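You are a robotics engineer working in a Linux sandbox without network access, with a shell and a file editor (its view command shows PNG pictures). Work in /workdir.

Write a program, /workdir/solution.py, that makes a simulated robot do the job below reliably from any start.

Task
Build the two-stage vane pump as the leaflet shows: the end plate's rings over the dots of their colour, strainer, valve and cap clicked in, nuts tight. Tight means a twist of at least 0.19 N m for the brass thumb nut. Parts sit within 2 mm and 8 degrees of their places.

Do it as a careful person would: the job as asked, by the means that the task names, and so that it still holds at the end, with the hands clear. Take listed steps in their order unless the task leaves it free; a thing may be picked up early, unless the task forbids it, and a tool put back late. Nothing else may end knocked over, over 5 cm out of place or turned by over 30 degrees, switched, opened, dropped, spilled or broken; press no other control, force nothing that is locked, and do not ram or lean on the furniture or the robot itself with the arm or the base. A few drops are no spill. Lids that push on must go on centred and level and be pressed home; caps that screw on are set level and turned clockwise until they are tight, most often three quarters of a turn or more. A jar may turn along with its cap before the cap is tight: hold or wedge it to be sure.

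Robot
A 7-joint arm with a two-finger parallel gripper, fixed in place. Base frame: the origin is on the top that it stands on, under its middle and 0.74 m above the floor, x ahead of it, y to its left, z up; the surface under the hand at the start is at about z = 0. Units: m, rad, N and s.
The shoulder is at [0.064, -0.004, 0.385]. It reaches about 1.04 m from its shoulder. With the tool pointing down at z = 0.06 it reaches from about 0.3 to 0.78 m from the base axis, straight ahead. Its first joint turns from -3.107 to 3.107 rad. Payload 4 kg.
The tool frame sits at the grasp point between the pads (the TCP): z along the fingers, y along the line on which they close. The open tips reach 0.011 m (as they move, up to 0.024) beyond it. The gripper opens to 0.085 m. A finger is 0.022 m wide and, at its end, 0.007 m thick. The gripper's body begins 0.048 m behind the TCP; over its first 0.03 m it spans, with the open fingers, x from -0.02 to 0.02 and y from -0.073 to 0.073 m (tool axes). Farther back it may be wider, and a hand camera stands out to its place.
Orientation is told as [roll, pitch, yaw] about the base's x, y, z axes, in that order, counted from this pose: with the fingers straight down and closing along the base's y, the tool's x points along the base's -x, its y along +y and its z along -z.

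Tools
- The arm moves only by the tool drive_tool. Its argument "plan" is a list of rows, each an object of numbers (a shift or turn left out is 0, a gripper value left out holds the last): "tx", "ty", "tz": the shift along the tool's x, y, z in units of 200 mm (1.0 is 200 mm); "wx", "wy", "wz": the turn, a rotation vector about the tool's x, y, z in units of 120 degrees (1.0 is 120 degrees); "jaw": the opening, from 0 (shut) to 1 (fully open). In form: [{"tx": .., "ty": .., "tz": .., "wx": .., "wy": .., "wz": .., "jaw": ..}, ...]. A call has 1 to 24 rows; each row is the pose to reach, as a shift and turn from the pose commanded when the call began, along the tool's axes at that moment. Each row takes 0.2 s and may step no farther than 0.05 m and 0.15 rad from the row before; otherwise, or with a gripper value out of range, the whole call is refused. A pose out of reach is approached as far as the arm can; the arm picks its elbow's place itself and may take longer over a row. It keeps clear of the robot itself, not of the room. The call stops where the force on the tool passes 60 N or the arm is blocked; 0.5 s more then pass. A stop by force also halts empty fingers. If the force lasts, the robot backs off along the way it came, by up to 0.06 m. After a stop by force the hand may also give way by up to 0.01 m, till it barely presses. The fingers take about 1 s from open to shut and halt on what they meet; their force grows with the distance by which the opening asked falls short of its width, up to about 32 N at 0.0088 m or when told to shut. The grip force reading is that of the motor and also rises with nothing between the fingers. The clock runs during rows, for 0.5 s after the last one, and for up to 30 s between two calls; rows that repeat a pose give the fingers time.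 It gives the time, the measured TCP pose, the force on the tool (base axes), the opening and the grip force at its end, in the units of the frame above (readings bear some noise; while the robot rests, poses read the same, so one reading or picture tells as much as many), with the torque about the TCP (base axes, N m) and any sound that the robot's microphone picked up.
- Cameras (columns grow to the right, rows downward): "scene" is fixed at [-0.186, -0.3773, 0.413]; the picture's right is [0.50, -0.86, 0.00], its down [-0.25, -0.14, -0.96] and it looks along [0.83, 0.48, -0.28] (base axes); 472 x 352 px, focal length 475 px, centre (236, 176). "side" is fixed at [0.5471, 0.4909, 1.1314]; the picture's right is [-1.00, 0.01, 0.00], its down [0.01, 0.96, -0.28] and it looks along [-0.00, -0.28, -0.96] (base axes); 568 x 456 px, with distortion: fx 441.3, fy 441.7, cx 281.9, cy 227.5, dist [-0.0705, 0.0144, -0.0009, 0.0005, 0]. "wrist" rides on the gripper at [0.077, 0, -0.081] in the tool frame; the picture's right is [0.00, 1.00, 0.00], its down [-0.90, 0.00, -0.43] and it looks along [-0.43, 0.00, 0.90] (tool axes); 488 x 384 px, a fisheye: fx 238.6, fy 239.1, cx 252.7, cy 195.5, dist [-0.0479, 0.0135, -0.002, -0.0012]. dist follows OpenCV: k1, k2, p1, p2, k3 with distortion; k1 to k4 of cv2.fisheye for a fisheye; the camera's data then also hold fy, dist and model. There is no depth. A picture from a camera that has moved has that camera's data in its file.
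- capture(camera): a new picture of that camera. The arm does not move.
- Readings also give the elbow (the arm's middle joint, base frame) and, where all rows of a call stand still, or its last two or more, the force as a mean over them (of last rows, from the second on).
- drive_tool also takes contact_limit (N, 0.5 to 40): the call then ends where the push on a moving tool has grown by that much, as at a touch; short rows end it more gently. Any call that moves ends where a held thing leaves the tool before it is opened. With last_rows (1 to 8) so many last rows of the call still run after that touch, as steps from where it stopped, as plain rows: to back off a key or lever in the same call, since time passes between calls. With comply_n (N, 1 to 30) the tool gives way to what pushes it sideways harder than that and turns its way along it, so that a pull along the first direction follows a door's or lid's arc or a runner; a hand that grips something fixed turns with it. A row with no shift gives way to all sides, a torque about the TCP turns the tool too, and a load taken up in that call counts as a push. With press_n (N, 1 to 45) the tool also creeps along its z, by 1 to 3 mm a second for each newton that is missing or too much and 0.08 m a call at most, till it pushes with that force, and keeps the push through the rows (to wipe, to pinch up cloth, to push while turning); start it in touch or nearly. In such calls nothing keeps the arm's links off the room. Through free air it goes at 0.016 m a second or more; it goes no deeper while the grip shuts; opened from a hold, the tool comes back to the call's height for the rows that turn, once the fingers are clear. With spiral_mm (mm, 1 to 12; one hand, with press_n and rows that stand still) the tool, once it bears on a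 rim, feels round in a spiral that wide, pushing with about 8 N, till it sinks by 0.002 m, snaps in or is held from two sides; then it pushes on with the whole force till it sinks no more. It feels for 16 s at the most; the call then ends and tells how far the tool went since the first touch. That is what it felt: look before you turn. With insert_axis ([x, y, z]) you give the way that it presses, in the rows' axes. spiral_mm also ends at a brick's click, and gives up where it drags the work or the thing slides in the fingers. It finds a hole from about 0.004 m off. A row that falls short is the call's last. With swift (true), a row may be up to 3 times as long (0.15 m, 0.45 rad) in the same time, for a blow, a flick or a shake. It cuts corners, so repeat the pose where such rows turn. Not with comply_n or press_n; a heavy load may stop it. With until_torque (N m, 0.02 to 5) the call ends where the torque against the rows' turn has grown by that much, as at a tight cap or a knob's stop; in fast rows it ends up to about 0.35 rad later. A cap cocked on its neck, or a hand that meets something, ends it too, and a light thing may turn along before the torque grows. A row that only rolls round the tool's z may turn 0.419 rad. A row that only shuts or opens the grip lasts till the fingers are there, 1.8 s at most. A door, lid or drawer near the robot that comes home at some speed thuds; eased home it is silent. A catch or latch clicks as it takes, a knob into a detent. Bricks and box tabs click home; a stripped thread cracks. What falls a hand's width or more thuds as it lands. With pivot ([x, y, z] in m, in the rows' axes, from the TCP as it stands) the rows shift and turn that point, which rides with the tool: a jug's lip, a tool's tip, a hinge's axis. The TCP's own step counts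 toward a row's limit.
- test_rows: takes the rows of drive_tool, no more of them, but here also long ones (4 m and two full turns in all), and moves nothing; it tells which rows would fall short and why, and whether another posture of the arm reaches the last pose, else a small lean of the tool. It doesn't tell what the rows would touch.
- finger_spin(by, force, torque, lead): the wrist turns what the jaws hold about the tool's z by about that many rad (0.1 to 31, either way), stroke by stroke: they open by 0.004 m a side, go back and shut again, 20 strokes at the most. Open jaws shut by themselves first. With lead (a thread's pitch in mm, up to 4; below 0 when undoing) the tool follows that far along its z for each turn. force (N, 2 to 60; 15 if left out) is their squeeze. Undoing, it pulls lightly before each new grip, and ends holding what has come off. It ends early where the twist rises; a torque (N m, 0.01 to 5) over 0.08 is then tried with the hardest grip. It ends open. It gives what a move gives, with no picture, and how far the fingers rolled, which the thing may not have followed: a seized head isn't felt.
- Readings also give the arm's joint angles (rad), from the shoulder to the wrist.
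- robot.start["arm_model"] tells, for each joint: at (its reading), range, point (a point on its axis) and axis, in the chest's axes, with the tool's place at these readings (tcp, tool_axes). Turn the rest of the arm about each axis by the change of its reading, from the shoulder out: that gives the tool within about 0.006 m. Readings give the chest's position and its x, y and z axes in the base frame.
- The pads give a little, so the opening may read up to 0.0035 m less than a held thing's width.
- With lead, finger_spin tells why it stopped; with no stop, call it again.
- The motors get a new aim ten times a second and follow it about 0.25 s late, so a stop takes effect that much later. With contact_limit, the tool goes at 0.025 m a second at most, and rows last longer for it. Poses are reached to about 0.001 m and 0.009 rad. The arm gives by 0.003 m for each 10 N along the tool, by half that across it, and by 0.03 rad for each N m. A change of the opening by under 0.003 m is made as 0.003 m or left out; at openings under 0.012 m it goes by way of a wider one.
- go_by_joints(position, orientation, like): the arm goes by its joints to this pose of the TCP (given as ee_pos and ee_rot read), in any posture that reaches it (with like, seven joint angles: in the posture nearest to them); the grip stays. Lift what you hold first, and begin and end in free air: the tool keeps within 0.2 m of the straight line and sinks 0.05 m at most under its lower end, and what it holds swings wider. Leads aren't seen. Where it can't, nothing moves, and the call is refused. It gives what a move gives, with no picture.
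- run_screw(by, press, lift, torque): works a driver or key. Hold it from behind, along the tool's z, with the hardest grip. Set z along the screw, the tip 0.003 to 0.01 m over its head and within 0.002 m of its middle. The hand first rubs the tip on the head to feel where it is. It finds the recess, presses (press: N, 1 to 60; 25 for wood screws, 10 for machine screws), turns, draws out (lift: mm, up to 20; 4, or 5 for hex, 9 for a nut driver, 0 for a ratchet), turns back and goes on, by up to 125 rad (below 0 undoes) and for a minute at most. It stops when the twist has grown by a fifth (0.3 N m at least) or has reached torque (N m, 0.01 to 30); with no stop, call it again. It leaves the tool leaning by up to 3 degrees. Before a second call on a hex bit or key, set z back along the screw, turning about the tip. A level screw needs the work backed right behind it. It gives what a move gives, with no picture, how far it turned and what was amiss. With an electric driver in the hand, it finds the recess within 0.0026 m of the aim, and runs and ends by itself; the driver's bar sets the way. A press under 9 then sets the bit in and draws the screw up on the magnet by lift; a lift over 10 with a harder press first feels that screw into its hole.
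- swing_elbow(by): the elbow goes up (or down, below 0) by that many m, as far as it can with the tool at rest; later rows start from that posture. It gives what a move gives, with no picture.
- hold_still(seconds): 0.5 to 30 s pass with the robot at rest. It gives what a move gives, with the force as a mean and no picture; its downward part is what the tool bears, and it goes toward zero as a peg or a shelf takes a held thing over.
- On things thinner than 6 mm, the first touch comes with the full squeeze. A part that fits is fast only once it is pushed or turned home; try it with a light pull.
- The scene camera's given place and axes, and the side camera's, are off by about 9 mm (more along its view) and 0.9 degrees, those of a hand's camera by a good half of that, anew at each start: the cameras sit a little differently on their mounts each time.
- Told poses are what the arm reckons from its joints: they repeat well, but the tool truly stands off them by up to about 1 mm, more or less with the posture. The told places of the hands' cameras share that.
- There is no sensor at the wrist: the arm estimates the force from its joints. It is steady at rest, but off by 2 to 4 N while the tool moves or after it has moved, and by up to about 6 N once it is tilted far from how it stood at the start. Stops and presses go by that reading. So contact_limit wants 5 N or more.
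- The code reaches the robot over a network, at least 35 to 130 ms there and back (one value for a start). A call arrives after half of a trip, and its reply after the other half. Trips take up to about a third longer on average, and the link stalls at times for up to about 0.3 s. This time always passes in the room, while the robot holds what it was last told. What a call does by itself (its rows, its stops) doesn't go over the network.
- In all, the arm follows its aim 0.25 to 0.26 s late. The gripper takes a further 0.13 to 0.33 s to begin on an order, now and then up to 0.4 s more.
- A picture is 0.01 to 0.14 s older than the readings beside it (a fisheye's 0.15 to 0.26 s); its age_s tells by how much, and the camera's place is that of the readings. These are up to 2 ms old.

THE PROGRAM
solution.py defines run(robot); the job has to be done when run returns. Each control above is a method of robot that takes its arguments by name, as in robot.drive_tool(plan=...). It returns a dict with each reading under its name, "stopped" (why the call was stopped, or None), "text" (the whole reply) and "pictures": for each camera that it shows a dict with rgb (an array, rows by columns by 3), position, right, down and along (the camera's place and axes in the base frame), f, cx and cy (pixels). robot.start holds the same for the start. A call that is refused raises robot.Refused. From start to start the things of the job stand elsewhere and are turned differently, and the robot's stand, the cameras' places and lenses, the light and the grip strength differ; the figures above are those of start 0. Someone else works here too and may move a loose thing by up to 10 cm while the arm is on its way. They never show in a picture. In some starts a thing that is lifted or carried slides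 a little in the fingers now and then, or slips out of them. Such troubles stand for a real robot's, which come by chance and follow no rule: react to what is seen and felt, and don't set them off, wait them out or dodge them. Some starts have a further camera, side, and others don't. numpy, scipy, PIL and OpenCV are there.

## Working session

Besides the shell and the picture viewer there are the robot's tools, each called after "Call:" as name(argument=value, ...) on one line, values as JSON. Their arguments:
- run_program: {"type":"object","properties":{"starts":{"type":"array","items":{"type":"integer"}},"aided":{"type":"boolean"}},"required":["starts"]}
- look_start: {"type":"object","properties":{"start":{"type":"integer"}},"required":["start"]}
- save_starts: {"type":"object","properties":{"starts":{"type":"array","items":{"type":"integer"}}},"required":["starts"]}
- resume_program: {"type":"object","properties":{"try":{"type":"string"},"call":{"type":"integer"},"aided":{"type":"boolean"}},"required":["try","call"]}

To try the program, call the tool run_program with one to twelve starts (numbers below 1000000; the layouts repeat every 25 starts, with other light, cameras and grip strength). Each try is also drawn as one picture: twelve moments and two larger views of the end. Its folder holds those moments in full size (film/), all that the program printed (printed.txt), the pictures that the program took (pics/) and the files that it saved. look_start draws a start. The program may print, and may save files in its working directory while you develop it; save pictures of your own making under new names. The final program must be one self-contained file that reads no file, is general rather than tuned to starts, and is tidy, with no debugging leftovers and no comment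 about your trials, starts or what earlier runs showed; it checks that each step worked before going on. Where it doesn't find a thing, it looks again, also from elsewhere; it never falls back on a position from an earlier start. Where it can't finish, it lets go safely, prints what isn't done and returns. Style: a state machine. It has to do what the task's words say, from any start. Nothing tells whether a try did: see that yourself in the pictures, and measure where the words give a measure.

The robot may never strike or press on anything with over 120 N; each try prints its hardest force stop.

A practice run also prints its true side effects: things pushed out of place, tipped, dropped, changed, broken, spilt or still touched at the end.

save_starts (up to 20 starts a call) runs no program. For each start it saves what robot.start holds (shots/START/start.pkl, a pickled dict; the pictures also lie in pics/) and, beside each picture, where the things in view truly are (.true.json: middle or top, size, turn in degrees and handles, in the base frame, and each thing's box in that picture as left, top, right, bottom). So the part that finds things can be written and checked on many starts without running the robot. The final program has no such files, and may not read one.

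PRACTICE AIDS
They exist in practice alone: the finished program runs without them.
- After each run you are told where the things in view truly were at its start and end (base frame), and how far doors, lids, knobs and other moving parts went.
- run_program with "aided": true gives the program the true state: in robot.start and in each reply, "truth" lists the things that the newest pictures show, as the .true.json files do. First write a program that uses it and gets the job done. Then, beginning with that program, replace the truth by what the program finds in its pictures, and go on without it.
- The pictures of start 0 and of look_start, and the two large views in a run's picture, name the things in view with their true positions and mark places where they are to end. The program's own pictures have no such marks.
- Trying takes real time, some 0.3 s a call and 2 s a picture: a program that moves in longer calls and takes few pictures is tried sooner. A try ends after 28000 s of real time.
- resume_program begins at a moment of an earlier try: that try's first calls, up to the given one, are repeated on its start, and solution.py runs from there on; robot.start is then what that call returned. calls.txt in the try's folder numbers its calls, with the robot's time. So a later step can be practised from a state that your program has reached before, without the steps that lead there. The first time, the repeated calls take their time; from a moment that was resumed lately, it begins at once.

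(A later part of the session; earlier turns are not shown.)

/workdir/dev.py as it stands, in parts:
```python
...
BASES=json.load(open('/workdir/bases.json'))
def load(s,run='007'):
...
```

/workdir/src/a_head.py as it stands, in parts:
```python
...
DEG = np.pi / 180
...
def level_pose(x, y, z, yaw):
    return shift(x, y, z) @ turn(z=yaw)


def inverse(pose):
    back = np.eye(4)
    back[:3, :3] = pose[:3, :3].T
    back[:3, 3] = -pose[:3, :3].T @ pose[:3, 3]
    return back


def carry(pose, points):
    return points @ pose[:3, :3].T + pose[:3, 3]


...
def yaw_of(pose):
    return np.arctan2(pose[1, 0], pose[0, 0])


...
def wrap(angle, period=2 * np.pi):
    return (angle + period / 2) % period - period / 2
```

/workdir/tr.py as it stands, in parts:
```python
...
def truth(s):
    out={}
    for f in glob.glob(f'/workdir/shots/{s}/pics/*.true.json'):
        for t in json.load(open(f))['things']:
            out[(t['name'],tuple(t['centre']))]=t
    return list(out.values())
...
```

```bash
cd /workdir && cat x_collect.py dev.py t20.py t21.py t15.py t16.py kv.py; ls; ls runs | head -50
```

```text
TAB={(0.3733, 0.365, 0.3163): [0.517, 0.178, -2.347], (0.4713, -0.026, 0.3999): [0.485, 0.199, -2.359], (0.2545, 0.4751, 0.3045): [0.487, 0.143, -2.375], (0.4247, -0.339, 0.3308): [0.24, -0.521, 2.355], (0.4227, 0.1607, 0.3886): [0.48, 0.133, -2.354], (0.3487, 0.3607, 0.3994): [0.455, 0.097, -2.349], (0.5543, -0.1492, 0.3141): [0.489, 0.133, -2.35], (0.4547, 0.0682, 0.3938): [0.51, 0.161, -2.357], (0.5376, 0.0775, 0.3358): [0.551, 0.203, -2.342], (0.4806, 0.1535, 0.3222): [0.556, 0.206, -2.349], (0.5074, 0.1955, 0.356): [0.559, 0.206, -2.356], (0.3403, 0.3094, 0.3896): [0.555, 0.209, -2.393], (0.2696, 0.3721, 0.3441): [0.556, 0.2, -2.356], (0.3076, 0.4061, 0.3935):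 [0.443, 0.104, -2.316], (0.4386, -0.0137, 0.3915): [0.519, 0.171, -2.354], (0.4069, 0.348, 0.3397): [0.483, 0.206, -2.356], (0.4977, -0.0255, 0.3293): [0.524, 0.162, -2.343], (0.4538, 0.074, 0.3906): [0.521, 0.162, -2.359], (0.4185, -0.1904, 0.3993): [0.482, 0.127, -2.349], (0.4577, -0.2934, 0.3928): [0.413, 0.058, -2.33], (0.4584, -0.0359, 0.3983): [0.49, 0.209, -2.367], (0.491, -0.2525, 0.3517): [0.525, 0.159, -2.352], (0.2756, 0.4379, 0.3536): [0.45, 0.101, -2.366], (0.4724, -0.2608, 0.3342): [0.542, -0.251, 3.14], (0.2222, 0.3708, 0.3908): [0.486, 0.201, -2.338]}

import pickle
def run(robot):
    arm=Arm(robot); x,y,yaw=TAB[tuple(robot.start['ee_pos'])]; B=level_pose(x,y,0,yaw)
    data=dict(start={k:v for k,v in robot.start.items()},views=[])
    log=open('log.txt','w')
    def aimed(target,dist,yaw,lean):
        T=tool_pose((0,0,0),yaw,lean); C=T@arm.camera.mount
        return shift(*(target-place_of(C)-dist*C[:3,2]))@T
    def go(T,name):
        q=joints_for(T,cur[0])
        if q is None: print('no ik',name,file=log); return False
        n=int(np.ceil(np.abs(q-cur[0]).max()/0.1))+1
        path=[arm_at(cur[0]+(q-cur[0])*k/n)[2] for k in range(1,n+1)]
        rows=[];last=arm.aim
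        for p in path: rows+=between(last,p); last=p
        ok=arm.drive(rows); cur[0]=q
        arm.wait()
        print(name,ok,np.round(arm.joints-q,2),np.round(place_of(inverse(T)@arm.tool)/MM,1),np.round(turn_of(inverse(T)@arm.tool),3),arm.reply['stopped'],file=log)
        o=robot.capture(camera='wrist')
        data['views'].append(dict(name=name,pic=o['pictures']['wrist'],gap=arm.gap,joints=arm.joints,truth=o['truth']))
        return True
    az=bearing((x,y))
    p=SHOULDER*[1,1,0]+np.append(0.38*heading(az),0.33)
    T=tool_pose(p,az); q=joints_for(T); arm.by_joints(T,q); cur=[q]
    go(T,'high')
    c=carry(B,UP*0.05)
    for k,(dy,lean,dist) in enumerate([(0,0,.23),(0.9,0,.25),(1.57,-0.45,.24),(2.2,0,.23),(0,0.45,.25),(-0.9,0,.23),(-1.57,0.0,.25),(-2.6,0,.23)]):
        go(aimed(c,dist,yaw+np.pi+dy,lean),f'cal{k}')
    for k,(u,v) in enumerate([(0.15,-0.17),(0.35,-0.12),(0.35,0.1),(0.15,0.1),(-0.05,0.12),(-0.22,0.12),(-0.38,0.2),(-0.4,-0.02),(-0.36,-0.2),(-0.2,-0.17),(-0.03,-0.17)]):
        t=carry(B,np.array([u,v,0]))
        for lean in (0.25,0.45,0.65,0.85,0,-0.2,-0.4):
            T=aimed(t,0.29,bearing(t),lean)
            if joints_for(T) is not None and outreach(place_of(T))>0.25: go(T,f'sur{k}'); break
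    pickle.dump(data,open('data.pkl','wb'))
import glob,pickle,sys,time,importlib
for f in sorted(glob.glob('/workdir/src/[a-w]_*.py')): exec(compile(open(f).read(),f,'exec'))
from sheet import sheet
from tr import truth
def start_camera(d):
    am=d['arm_model']; tool=shift(*d['ee_pos']); tool[:3,:3]=Rotation.from_matrix(np.array(am['tool_axes']).T).as_matrix()
    return Camera(d['pictures']['wrist'],tool)
def draw(view,bodies,scale=3,crop=None,others=True,gamma=0.8):
    im=cv2.resize((255*view.image[...,::-1]**gamma).astype(np.uint8),None,fx=scale,fy=scale,interpolation=cv2.INTER_CUBIC)
    allp=[]
    for b in bodies:
        P,_=view.edge_points(b,[o for o in bodies if o is not b] if others else ())
        if len(P)==0: continue
        uv=(view.project(carry(b.pose,P))+0.5)*scale-0.5; allp.append(uv)
        for u,v in uv: cv2.circle(im,(int(round(u)),int(round(v))),1 if scale>2.5 else 0,(255,0,255),-1)
    if crop is not None:
        c=(view.project(bodies[0].middle)*scale).astype(int); h=int(crop*scale)
        im=np.pad(im,((h,h),(h,h),(0,0))); c=np.clip(c,0,np.array(im.shape[1::-1])-2*h); im=im[c[1]:c[1]+2*h,c[0]:c[0]+2*h]
    return im
def ortho(view,pose,w,h,res=0.2,z=0):
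    X,Y=np.meshgrid(np.arange(-w/2,w/2,res),-np.arange(-h/2,h/2,res))
    P=carry(pose,np.stack([X,Y,X*0+z],-1)*MM); uv=view.project(P).astype('f4')
    return (255*np.clip(cv2.remap(view.image,uv,None,cv2.INTER_CUBIC),0,1)[...,::-1]**0.7).astype(np.uint8)
import json
BASES=json.load(open('/workdir/bases.json'))
def load(s,run='007'):
    d=pickle.load(open(f'/workdir/runs/{run}_start{s}/data.pkl','rb')); cam=start_camera(d['start'])
    vs={}
    for x in d['views']:
        v=View(cam,x['pic'],x['gap']); v.name=x['name']; v.joints=x['joints']; vs[x['name']]=v
    tr={}
    for x in d['views']:
        for t in x.get('truth') or []: tr[(t['name'],tuple(t['centre']))]=t
    return cam,vs,list(tr.values())
def dimfit(obs,make,dims,sig,reaches=(3,2,2,1.5,1.5),pose_sig=(3,3,3,1,1,1),others=()):
    """obs: list of [view, pose]; each gets its own pose correction. dims: dict"""
    keys=[k for k in dims if sig.get(k,0)>0]; dims=dict(dims); d0=dict(dims)
    ps=np.array(pose_sig)*np.repeat([MM,DEG],3); acc=np.zeros((len(obs),6))
    for reach in reaches:
        S=make(**dims); Sd=[make(**{**dims,k:dims[k]+1e-3}) for k in keys]
        J=[];r=[];w=[]
        for i,(v,T) in enumerate(obs):
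            eye=carry(inverse(T),v.eye); P,t=S.edges(eye); seen=~S.hides(P,eye); seen[seen]=v.sees(carry(T,P[seen]),others)
            C=inverse(v.pose)@T; px,n=pixels_and_normals(v.camera,C,P[seen],t[seen]); st,g=v.edge_steps(px,n,reach)
            Ji=np.zeros((len(px),len(keys)+6*len(obs)))
            for j,s in enumerate(Sd):
                Q=s.edges(eye)[0]
                if len(Q)==len(P): Ji[:,j]=((v.camera.project(carry(C,Q[seen]))-px)*n).sum(1)*1e3*sig[keys[j]]
            for j in range(6): Ji[:,len(keys)+6*i+j]=((v.camera.project(carry(C@nudge(np.eye(6)[j]*ps[j]*1e-3),P[seen]))-px)*n).sum(1)*1e3
            J.append(Ji);r.append(st);w.append(g)
        J=np.vstack(J);r=np.hstack(r);w=np.hstack(w); x=np.zeros(J.shape[1]); cur=np.r_[[(dims[k]-d0[k])/sig[k] for k in keys],acc.ravel()]
        for c in np.array([.8,.5,.35,.3])*reach:
            W=w/(1+((r-J@x)/c)**2)**2; H=J.T@(J*W[:,None])+np.eye(len(x)); x=np.linalg.solve(H,J.T@(W*r)-cur)
        for j,k in enumerate(keys): dims[k]+=x[j]*sig[k]
        for i,o in enumerate(obs):
            dx=x[len(keys)+6*i:][:6]; acc[i]+=dx; o[1]=o[1]@nudge(dx*ps)
    sup=(w*np.exp(-.5*((r-J@x)/.6)**2)).mean()
    return dims,sup
MOUNT0=nudge(np.r_[np.array([-3.76,-0.61,-9.2])*MM,np.array([-0.46,0.53,-0.29])*DEG])
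def close0(name,cam=None):
    if cam is None:
        cam=start_camera(pickle.load(open('/workdir/shots/0/start.pkl','rb'))); cam.mount=cam.told_mount@MOUNT0
    d=pickle.load(open(f'/workdir/runs/005_start0/{name}.pkl','rb')); v=View(cam,d['pic'],0.085); v.name=name; v.truth=d['truth']; return v
def gridded(im,w,h,res,every=10):
    im=im.copy()
    for k in range(-20,21):
        x=int(round((w/2+k*every)/res)); y=int(round((h/2+k*every)/res))
        if 0<=x<im.shape[1]: im[:6 if k else 14,x]=(0,255,255); im[-6 if k else -14:,x]=(0,255,255)
        if 0<=y<im.shape[0]: im[y,:6 if k else 14]=(0,255,255); im[y,-6 if k else -14:]=(0,255,255)
    return im
def shape_named(k): return SHAPES[k]
class _U(pickle.Unpickler):
    def find_class(s,m,n): return globals()[n] if m=='<run_path>' else super().find_class(m,n)
def state(f):
    name,d=_U(open(f,'rb')).load(); a=Assembler.__new__(Assembler); a.__dict__.update(d); a.say=print; a.state=name; return a
np.set_printoptions(precision=2,suppress=True,linewidth=200)
from dev import *
exec(open('x_aid.py').read())
def scene(s):
    cam,vs,tr=load(s); B=Body('base',level_pose(*BASES[str(s)][:2],0,BASES[str(s)][2]))
    calibrate(B,[v for k,v in vs.items() if k.startswith('cal')][:6])
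    th=[b for b in (from_truth(t,B.pose[2,3]) for t in tr) if b]
    return B,vs,th
def tones(v):
    L=np.log(v.image+0.04); T=np.stack([L.mean(2),L[...,1]-(L[...,0]+L[...,2])/2,L[...,2]-L[...,0]],-1)
    ok=v.camera.shows(np.stack(np.meshgrid(np.arange(488),np.arange(384)),-1))&~v.camera.hand_mask(v.gap,3)
    S=cv2.GaussianBlur(T,(0,0),1.5); ref=np.median(S[ok&(S[...,1]>np.percentile(S[ok,1],70))],0)
    m=ok&(np.abs(S[...,1]-ref[1])<0.055)&(np.abs(S[...,2]-ref[2])<0.08)
    m=cv2.erode(m.astype('u1'),np.ones((3,3))).astype('f4')
    num=ref*1e-4; den=1e-4
    for sg,w in ((6,1),(20,0.05)): num=num+w*cv2.GaussianBlur(T*m[...,None],(0,0),sg); den=den+w*cv2.GaussianBlur(m,(0,0),sg)[...,None]
    return (T-num/den).astype('f4'),ref,m
if __name__=='__main__':
  import collections; D=collections.defaultdict(list); ims=[]
  for s in (0,1,5,13,20,23):
    B,vs,th=scene(s); refs=[]
    for k,v in vs.items():
        t,ref,m=tones(v); refs.append(ref)
        if k=='sur4': ims.append(np.hstack([np.clip(128+t[...,i]*g,0,255)*(1 if i else 1) for i,g in ((0,120),(1,600),(2,250))]+[m*255]))
        for b in th+[B]:
            if np.linalg.norm(v.eye-b.middle)>0.36: continue
            P=b.shape.skin; e=carry(inverse(b.pose),v.eye); P=carry(b.pose,P[~b.shape.hides(P,e)]); 
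            if b.kind=='base': P=P[abs(P[:,2]-0.038)<0.002]
            P=P+0.25*(b.middle-P)*(b.shape.span<0.025); P=P[v.sees(P,[o for o in th+[B] if o is not b and apart(o.pose,b.pose)<0.12])]
            if len(P)>15: D[b.kind].append(np.median(sample(t,v.project(P)[None])[0],0))
    print(s,round(B.pose[2,3]*1e3,1),np.percentile(refs,[0,50,100],axis=0).T.round(2).tolist())
  for k,x in D.items(): print('%-13s'%k,len(x),*[np.percentile(x,[2,15,50,85,98],axis=0)[:,i] for i in range(3)])
  cv2.imwrite('v/a.png',cv2.resize(np.vstack(ims[:3]),None,fx=.75,fy=.75,interpolation=cv2.INTER_AREA))
from t20 import *
s=int(sys.argv[1]); B,vs,th=scene(s); views=[v for k,v in vs.items() if k not in('cal6','cal7','high')]
t0=time.process_time(); M=Mosaic(views,B.pose,(-0.56,-0.3),(0.5,0.34),[B,Body('robot stand',np.eye(4))]); L=M.layer(0.018); print('layer',time.process_time()-t0)
cv2.imwrite('v/a.png',np.vstack([np.hstack([np.linalg.norm(L[...,:2],axis=2),L[...,3]]),np.hstack([L[...,2],L[...,4:].sum(2)])])*255)
for kind in SHAPES:
    if kind in ('robot stand','leaflet','base'): continue
    t0=time.process_time(); out=[]
    for h in ([12,0] if 'plate' in kind and 'rest' not in kind else [8,0] if kind in ('tall vane','cap') else [0]):
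      for i,P in enumerate(rest_poses(kind,h*MM)[:1 if 'holder' in kind else 9]):
        for sc,b in M.matches(kind,P,4):
            d=min([np.linalg.norm((b.middle-t.middle)[:2]) for t in th if t.kind==kind] or [9]); out.append((sc,f"{sc:.2f}{'*' if d<0.005 else ''}({h},{i})"))
    print(kind,'%.1fs'%(time.process_time()-t0),*[o for _,o in sorted(out)[::-1][:8]])
from dev import *
exec(open('x_aid.py').read())
def test(s,verbose):
    a=Assembler.__new__(Assembler); a.stand=Body('robot stand',np.eye(4)); a.base=Body('base',level_pose(*BASES[str(s)][:2],0,BASES[str(s)][2])); a.built=[]; a.steps=leaflet_steps(); a.part=None
    a.things=[Body('leaflet',a.base.pose@shift(-0.04,0.19,0)@turn(x=-29.6*DEG))]+[b for b in (from_truth(t,0) for t in truth(s)) if b]
    a.say=print; out=[]; n=0
    while a.steps:
        t0=time.time(); st=a.steps[0]; n+=1
        if not any(b.kind==st.kind for b in a.things): a.steps.pop(0); n=0; continue
        try:
            if n>4: raise Trouble('LOOP '+st.kind)
            nxt=a.choose()
        except Trouble as e: out.append(f'!!{e} {time.time()-t0:.0f}s'); a.steps.pop(0); n=0; continue
        p=a.part; dt=time.time()-t0; dt=f' ({dt:.0f}s)' if dt>2 else ''
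        if nxt==a.drag: out.append(f'{p.kind} r{outreach(p.middle):.2f} drag {np.linalg.norm(a.pull.way):.2f} lean {np.arcsin(a.pull.hook[2,0])/DEG:.0f}{dt}'); p.pose=shift(*a.pull.way)@p.pose; continue
        tr=a.transfer; T=p.pose@inverse(tr.hold); U=tr.target@inverse(tr.hold); l1,l2=np.arcsin(T[2,0])/DEG,np.arcsin(U[2,0])/DEG
        if verbose: print(p.kind,tr.goal.on_pump,'r %.2f'%outreach(p.middle),'hold',place_of(tr.hold)/MM,'lean %.0f %.0f'%(l1,l2),'yaw %.0f'%(wrap(yaw_of(U)-a.far_yaw())/DEG),joints_for(T),dt)
        if not tr.goal.on_pump or abs(l1)>1 or dt: out.append(f"{p.kind} r{outreach(p.middle):.2f} {'D' if tr.goal.on_pump else attitude(Body(p.kind,tr.target))[0].upper()} {l1:.0f}/{l2:.0f}{dt}")
        p.pose=tr.target
        if tr.goal.on_pump: p.pose=shift(z=-st.fall*MM)@p.pose; a.things.remove(p); a.built.append(p); a.steps.pop(0); n=0
    print(s,'; '.join(out),flush=True)
for s in sys.argv[1:]: test(int(s),len(sys.argv)==2)
from dev import *
exec(open('x_aid.py').read())
def setup(s,upto):
    a=Assembler.__new__(Assembler); a.stand=Body('robot stand',np.eye(4)); a.base=Body('base',level_pose(*BASES[str(s)][:2],0,BASES[str(s)][2])); a.built=[]; a.steps=leaflet_steps(); a.part=None
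    a.things=[Body('leaflet',a.base.pose@shift(-0.04,0.19,0)@turn(x=-29.6*DEG))]+[b for b in (from_truth(t,0) for t in truth(s)) if b]
    for i in range(upto):
        st=a.steps.pop(0); a.built.append(Body(st.kind,a.seat_of(st)))
        for b in a.things:
            if b.kind==st.kind: a.things.remove(b); break
    return a
if __name__=='__main__':
  for s,k in ((18,0),(8,5),(18,7),(5,13),(16,13),(0,6),(4,6)):
    a=setup(s,k); 
    for p in [b for b in a.things if b.kind==a.steps[0].kind]:
        near=sorted((round(1e3*b.distance(p.skin).min()),b.kind) for b in a.others(p))[:3]
        print(s,p.kind,'r %.2f'%outreach(p.middle),carry(inverse(a.base.pose),p.middle)/MM,attitude(p),'yaw-bearing %.0f'%(wrap(yaw_of(p.pose)-bearing(p.middle),np.pi)/DEG),near)
  room=a.room(p); away=bearing(p.middle); bore=np.append(p.middle[:2],p.bottom)
  for lean in LEANS[LEANS>=0]:
        hook = tool_pose((0, 0, p.shape.height - 13 * MM), away, lean) @ shift(*-np.array([PAD_HALF_WIDTH, 0, tip_reach(0.0)]))
        T=shift(*bore)@hook; print(lean/DEG,joints_for(T) is not None,room.hand_clearance(T,0.0))
# usage: kv.py run pattern [crop] [scale] -> v/kv.png : kept views with the fitted model
from dev import *
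import re
def kept(f):
    d=pickle.load(open(f,'rb')); w=d['view']
    s=int(re.search(r'start(\d+)',f).group(1))
    cam=Camera.__new__(Camera)
    if 'cam' in w: cam.__dict__.update(w['cam'])
    else: cam=start_camera(pickle.load(open(f'shots/{s}/start.pkl','rb'))); cam.mount=w['mount']
    v=View.__new__(View); v.camera=cam; v.gap=w['gap']; v.tool=w['tool']; v.image=w['image'].astype('f4')/255; v.noise=w['noise']
    return v,Body(*d['part']),[Body(*o) for o in d['others']],d['expected']
if __name__=='__main__':
    crop=int(sys.argv[3]) if len(sys.argv)>3 else 50; sc=float(sys.argv[4]) if len(sys.argv)>4 else 3
    ims=[]
    for f in sorted(glob.glob(f'runs/{sys.argv[1]}/k/*.pkl')):
        if not re.search(sys.argv[2],f): continue
        v,p,o,e=kept(f)
        c=(v.project(p.middle)*sc).astype(int); h=int(crop*sc)
        im=cv2.resize((255*v.image[...,::-1]**0.6).astype(np.uint8),None,fx=sc,fy=sc,interpolation=cv2.INTER_CUBIC)
        P,_=v.edge_points(p,o if 'hand' not in f else ())
        if len(P):
            for u,w in (v.project(carry(p.pose,P))+0.5)*sc-0.5: cv2.circle(im,(int(round(u)),int(round(w))),0,(255,0,255),-1)
        im=np.pad(im,((h,h),(h,h),(0,0))); c=np.clip(c,0,np.array(im.shape[1::-1])-2*h); im=im[c[1]:c[1]+2*h,c[0]:c[0]+2*h].copy()
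        cv2.putText(im,f.split('/')[-1][:-4],(3,12),0,0.4,(0,255,255)); ims.append(im)
    n=min(len(ims),max(1,1300//ims[0].shape[1]))
    while len(ims)%n: ims.append(ims[0]*0)
    cv2.imwrite('v/kv.png',np.vstack([np.hstack(ims[i:i+n]) for i in range(0,len(ims),n)]))
bases.json
dev.py
kv.py
lg.sh
lib0.py
mk.py
pics
resume.json
runs
sheet.py
shots
solution.py
src
start0
t1.py
t10.py
t11.py
t12.py
t13.py
t14.py
t15.py
t16.py
t17.py
t18.py
t19.py
t2.py
t20.py
t21.py
t3.py
t4.py
t5.py
t6.py
t7.py
t8.py
t9.py
tr.py
und.py
v
x_aid.py
x_collect.py
x_dev.py
x_exp.py
x_tab.py
003_start1
004_start0
005_start0
006_start0
007_start0
007_start1
007_start13
007_start20
007_start23
007_start5
008_start19
009_start19
010_start19
011_start19
012_start19
013_start19
014_start19
015_start19
016_start19
```

View /workdir/v/a.png

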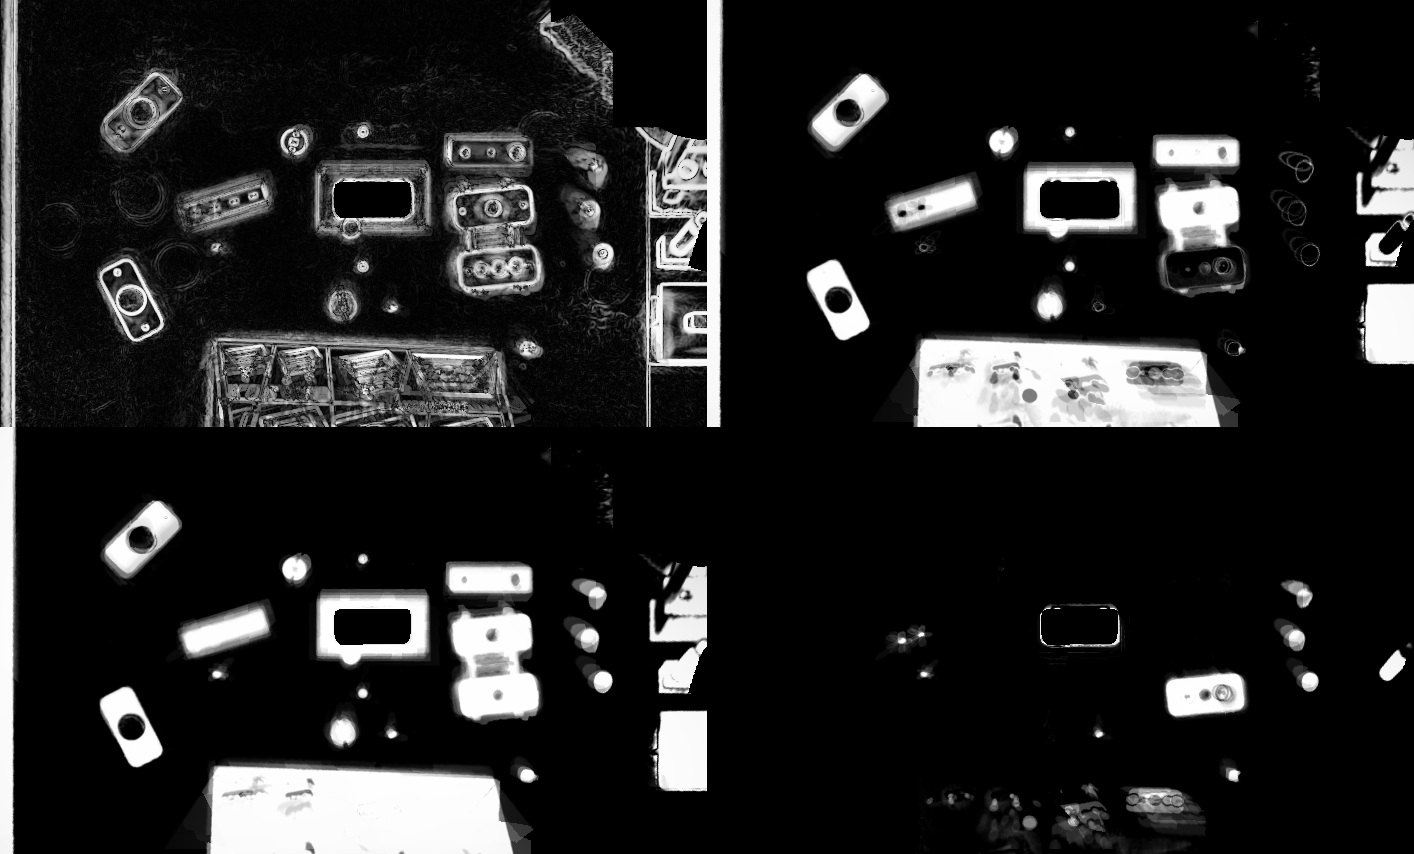

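```bash
cd /workdir && cat sheet.py tr.py | head -40; cat > t22.py <<'E'
from dev import *
ims=[]
for s in range(25):
    d=pickle.load(open(f'shots/{s}/start.pkl','rb')); im=cv2.resize(d['pictures']['wrist']['rgb'][...,::-1],None,fx=.55,fy=.55,interpolation=cv2.INTER_AREA); cv2.putText(im,str(s),(3,14),0,0.5,(0,255,255)); ims.append(im)
cv2.imwrite('v/b.png',np.vstack([np.hstack(ims[i:i+5]) for i in range(0,25,5)]))
E
python3 t22.py
```

```text
import cv2,numpy as np,pickle,sys
def sheet(ims,cols,out,labels=None):
    ims=[i.copy() for i in ims]
    if labels:
        for i,l in zip(ims,labels): cv2.putText(i,str(l),(4,16),0,0.55,(0,255,255),1)
    h=max(i.shape[0] for i in ims); w=max(i.shape[1] for i in ims)
    ims=[np.pad(i,((0,h-i.shape[0]),(0,w-i.shape[1]),(0,0))) for i in ims]
    while len(ims)%cols: ims.append(np.zeros_like(ims[0]))
    cv2.imwrite(out,np.vstack([np.hstack(ims[i:i+cols]) for i in range(0,len(ims),cols)]))
import json,glob,pickle,numpy as np
def truth(s):
    out={}
    for f in glob.glob(f'/workdir/shots/{s}/pics/*.true.json'):
        for t in json.load(open(f))['things']:
            out[(t['name'],tuple(t['centre']))]=t
    return list(out.values())
if __name__=='__main__':
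  for s in range(28):
    d=pickle.load(open(f'shots/{s}/start.pkl','rb'))
    print('start',s,d['ee_pos'],d['ee_rot'],len(truth(s)))
    print('   '+'; '.join(f"{t['name']} r{np.hypot(*t['centre'][:2]):.2f} z{t['centre'][2]:.3f} t{t['tilt']}" for t in truth(s)))
```

View /workdir/v/b.png

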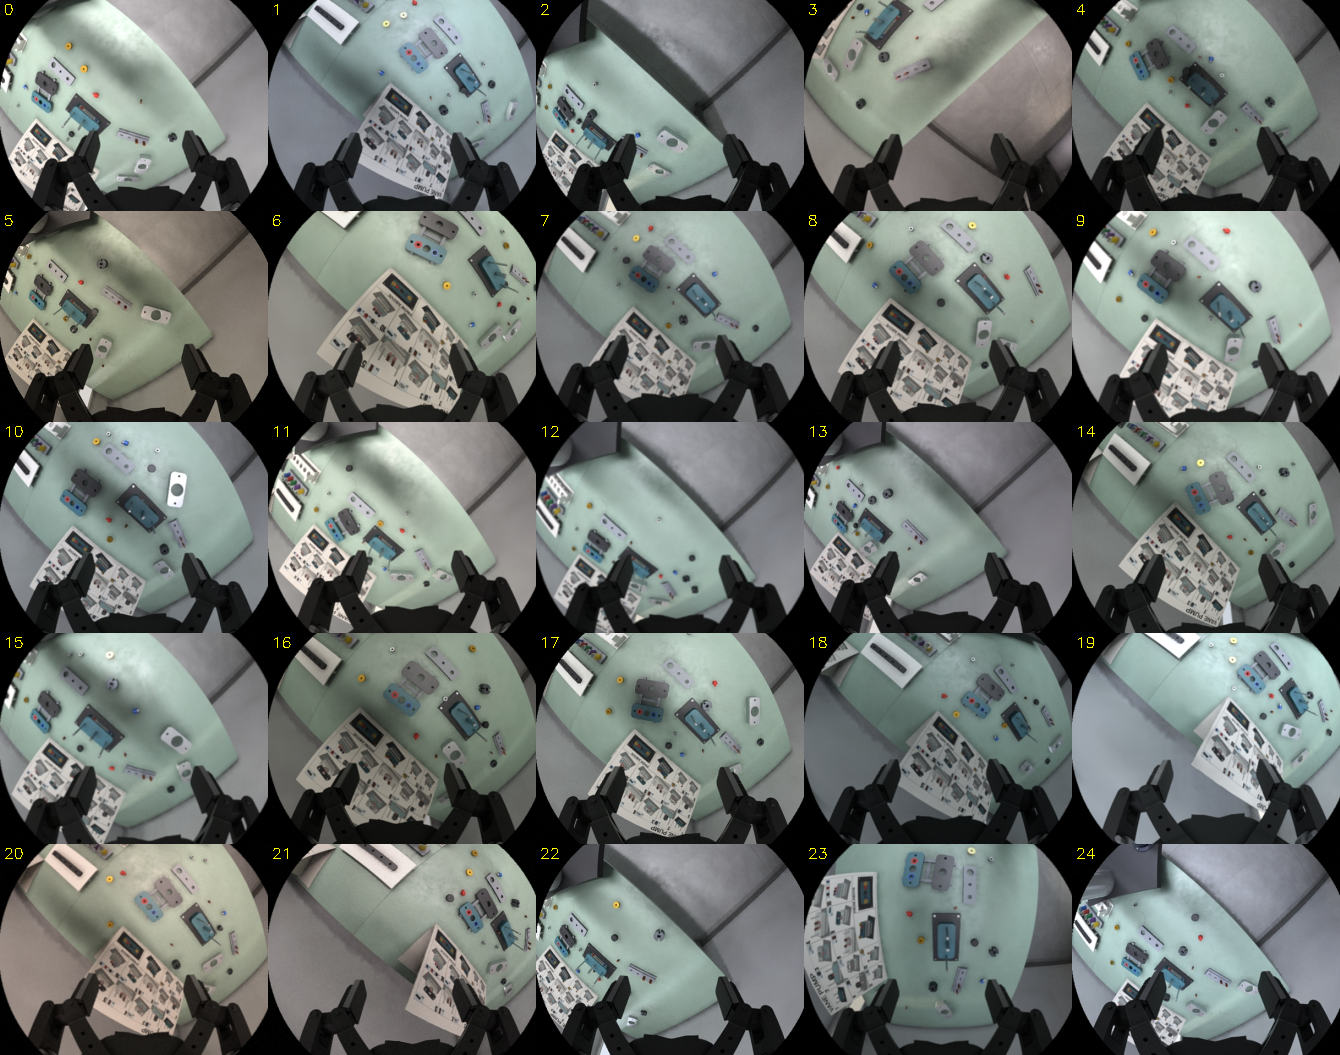

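```bash
cd /workdir && python3 - <<'E'
from tr import truth
for t in truth(1): print({k:v for k,v in t.items() if k not in('box',)})
E
cat runs/016*/printed.txt | head -20; ls runs/016*/ | head -20
```

```text
{'name': 'tall stator', 'centre': [0.64, 0.544, 0.015], 'size': [0.116, 0.054, 0.03], 'yaw': 0.0, 'tilt': 0, 'foot_top_z': [0.0, 0.03]}
{'name': 'tall rotor', 'centre': [0.631, 0.126, 0.015], 'size': [0.035, 0.036, 0.029], 'yaw': 123.0, 'tilt': 0, 'foot_top_z': [0.0, 0.029]}
{'name': 'tall vane', 'centre': [0.691, 0.379, 0.023], 'size': [0.01, 0.005, 0.029], 'yaw': -152.0, 'tilt': 0, 'foot_top_z': [0.008, 0.037]}
{'name': 'middle plate', 'centre': [0.37, 0.07, 0.016], 'size': [0.116, 0.054, 0.008], 'yaw': -141.0, 'tilt': 0, 'foot_top_z': [0.012, 0.02]}
{'name': 'short stator', 'centre': [0.851, 0.354, 0.009], 'size': [0.116, 0.054, 0.018], 'yaw': 108.0, 'tilt': 0, 'foot_top_z': [0.0, 0.018]}
{'name': 'short rotor', 'centre': [0.511, 0.35, 0.009], 'size': [0.035, 0.036, 0.017], 'yaw': -31.0, 'tilt': 0, 'foot_top_z': [0.0, 0.017]}
{'name': 'end plate', 'centre': [0.427, 0.001, 0.017], 'size': [0.116, 0.054, 0.01], 'yaw': -141.0, 'tilt': 0, 'foot_top_z': [0.012, 0.022]}
{'name': 'steel spacer', 'centre': [0.427, 0.288, 0.008], 'size': [0.014, 0.014, 0.016], 'yaw': -58.0, 'tilt': 0, 'foot_top_z': [0.0, 0.016]}
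{'name': 'steel spacer', 'centre': [0.569, 0.145, 0.008], 'size': [0.014, 0.014, 0.016], 'yaw': 97.0, 'tilt': 0, 'foot_top_z': [0.0, 0.016]}
{'name': 'inlet strainer', 'centre': [0.48, -0.118, 0.009], 'size': [0.017, 0.017, 0.022], 'yaw': -126.0, 'tilt': 90, 'foot_top_z': [0.0, 0.017]}
{'name': 'exhaust valve', 'centre': [0.21, 0.004, 0.009], 'size': [0.017, 0.017, 0.022], 'yaw': -160.0, 'tilt': 90, 'foot_top_z': [0.0, 0.017]}
{'name': 'shaft cap', 'centre': [0.541, 0.199, 0.017], 'size': [0.027, 0.027, 0.018], 'yaw': -78.0, 'tilt': 0, 'foot_top_z': [0.008, 0.026]}
{'name': 'brass thumb nut', 'centre': [0.298, -0.094, 0.007], 'size': [0.025, 0.025, 0.014], 'yaw': -60.0, 'tilt': 0, 'foot_top_z': [0.0, 0.014]}
{'name': 'brass thumb nut', 'centre': [0.266, -0.034, 0.007], 'size': [0.025, 0.025, 0.014], 'yaw': -113.0, 'tilt': 0, 'foot_top_z': [0.0, 0.014]}
{'name': 'plate rest', 'centre': [0.398, 0.036, 0.006], 'size': [0.076, 0.16, 0.012], 'yaw': -141.0, 'tilt': 0, 'foot_top_z': [0.0, 0.012]}
{'name': 'pump leaflet', 'centre': [0.733, 0.003, 0.133], 'size': [0.42, 0.193, 0.265], 'yaw': -133.0, 'tilt': 0, 'foot_top_z': [0.0, 0.265]}
EXC <run_path>.Trouble: the nut can't be grasped
calls.txt
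film
film.png
k
legs.txt
log.txt
pics
printed.txt
solution.py
st
```

```bash
cd /workdir && python3 - <<'E'
from dev import *
import collections
c=collections.Counter(t['name'] for s in range(25) for t in truth(s)); print(c)
for s in range(25):
    B=level_pose(*BASES[str(s)][:2],0,BASES[str(s)][2]); o=[]
    for t in truth(s):
        if t['name'] in('pump leaflet',) or t['name'] not in ('tall stator','tall rotor','tall vane','short vane','middle plate','short stator','short rotor','end plate','steel spacer','inlet strainer','exhaust valve','shaft cap','brass thumb nut','plate rest'):
            o.append(f"{t['name']} {carry(inverse(B),np.array(t['centre']))*1e3} {wrap(t['yaw']-yaw_of(B)/DEG,360):.0f}")
    print(s,*o)
E
```

```text
Counter({'steel spacer': 50, 'tall vane': 38, 'brass thumb nut': 38, 'short vane': 33, 'tall stator': 25, 'tall rotor': 25, 'middle plate': 25, 'short stator': 25, 'short rotor': 25, 'end plate': 25, 'inlet strainer': 25, 'exhaust valve': 25, 'shaft cap': 25, 'valve holder': 4, 'plate rest': 3, 'vane holder': 3, 'pump leaflet': 2})
0
1 pump leaflet [-37.65 313.85 133.  ] 2
2 vane holder [-141.37  -79.04    7.  ] 9
3
4 valve holder [173.1  -66.14   6.  ] -0
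5 vane holder [ -98.01 -156.98    7.  ] 6
6
7
8
9
10
11
12 valve holder [174.64 -71.45   6.  ] -0
13
14
15 valve holder [177.47 -65.8    6.  ] -0 vane holder [-236.17   33.99    7.  ] 26
16
17 valve holder [172.74 -73.05   6.  ] 0 pump leaflet [-60.91 287.62 133.  ] -1
18
19
20
21
22
23
24
```

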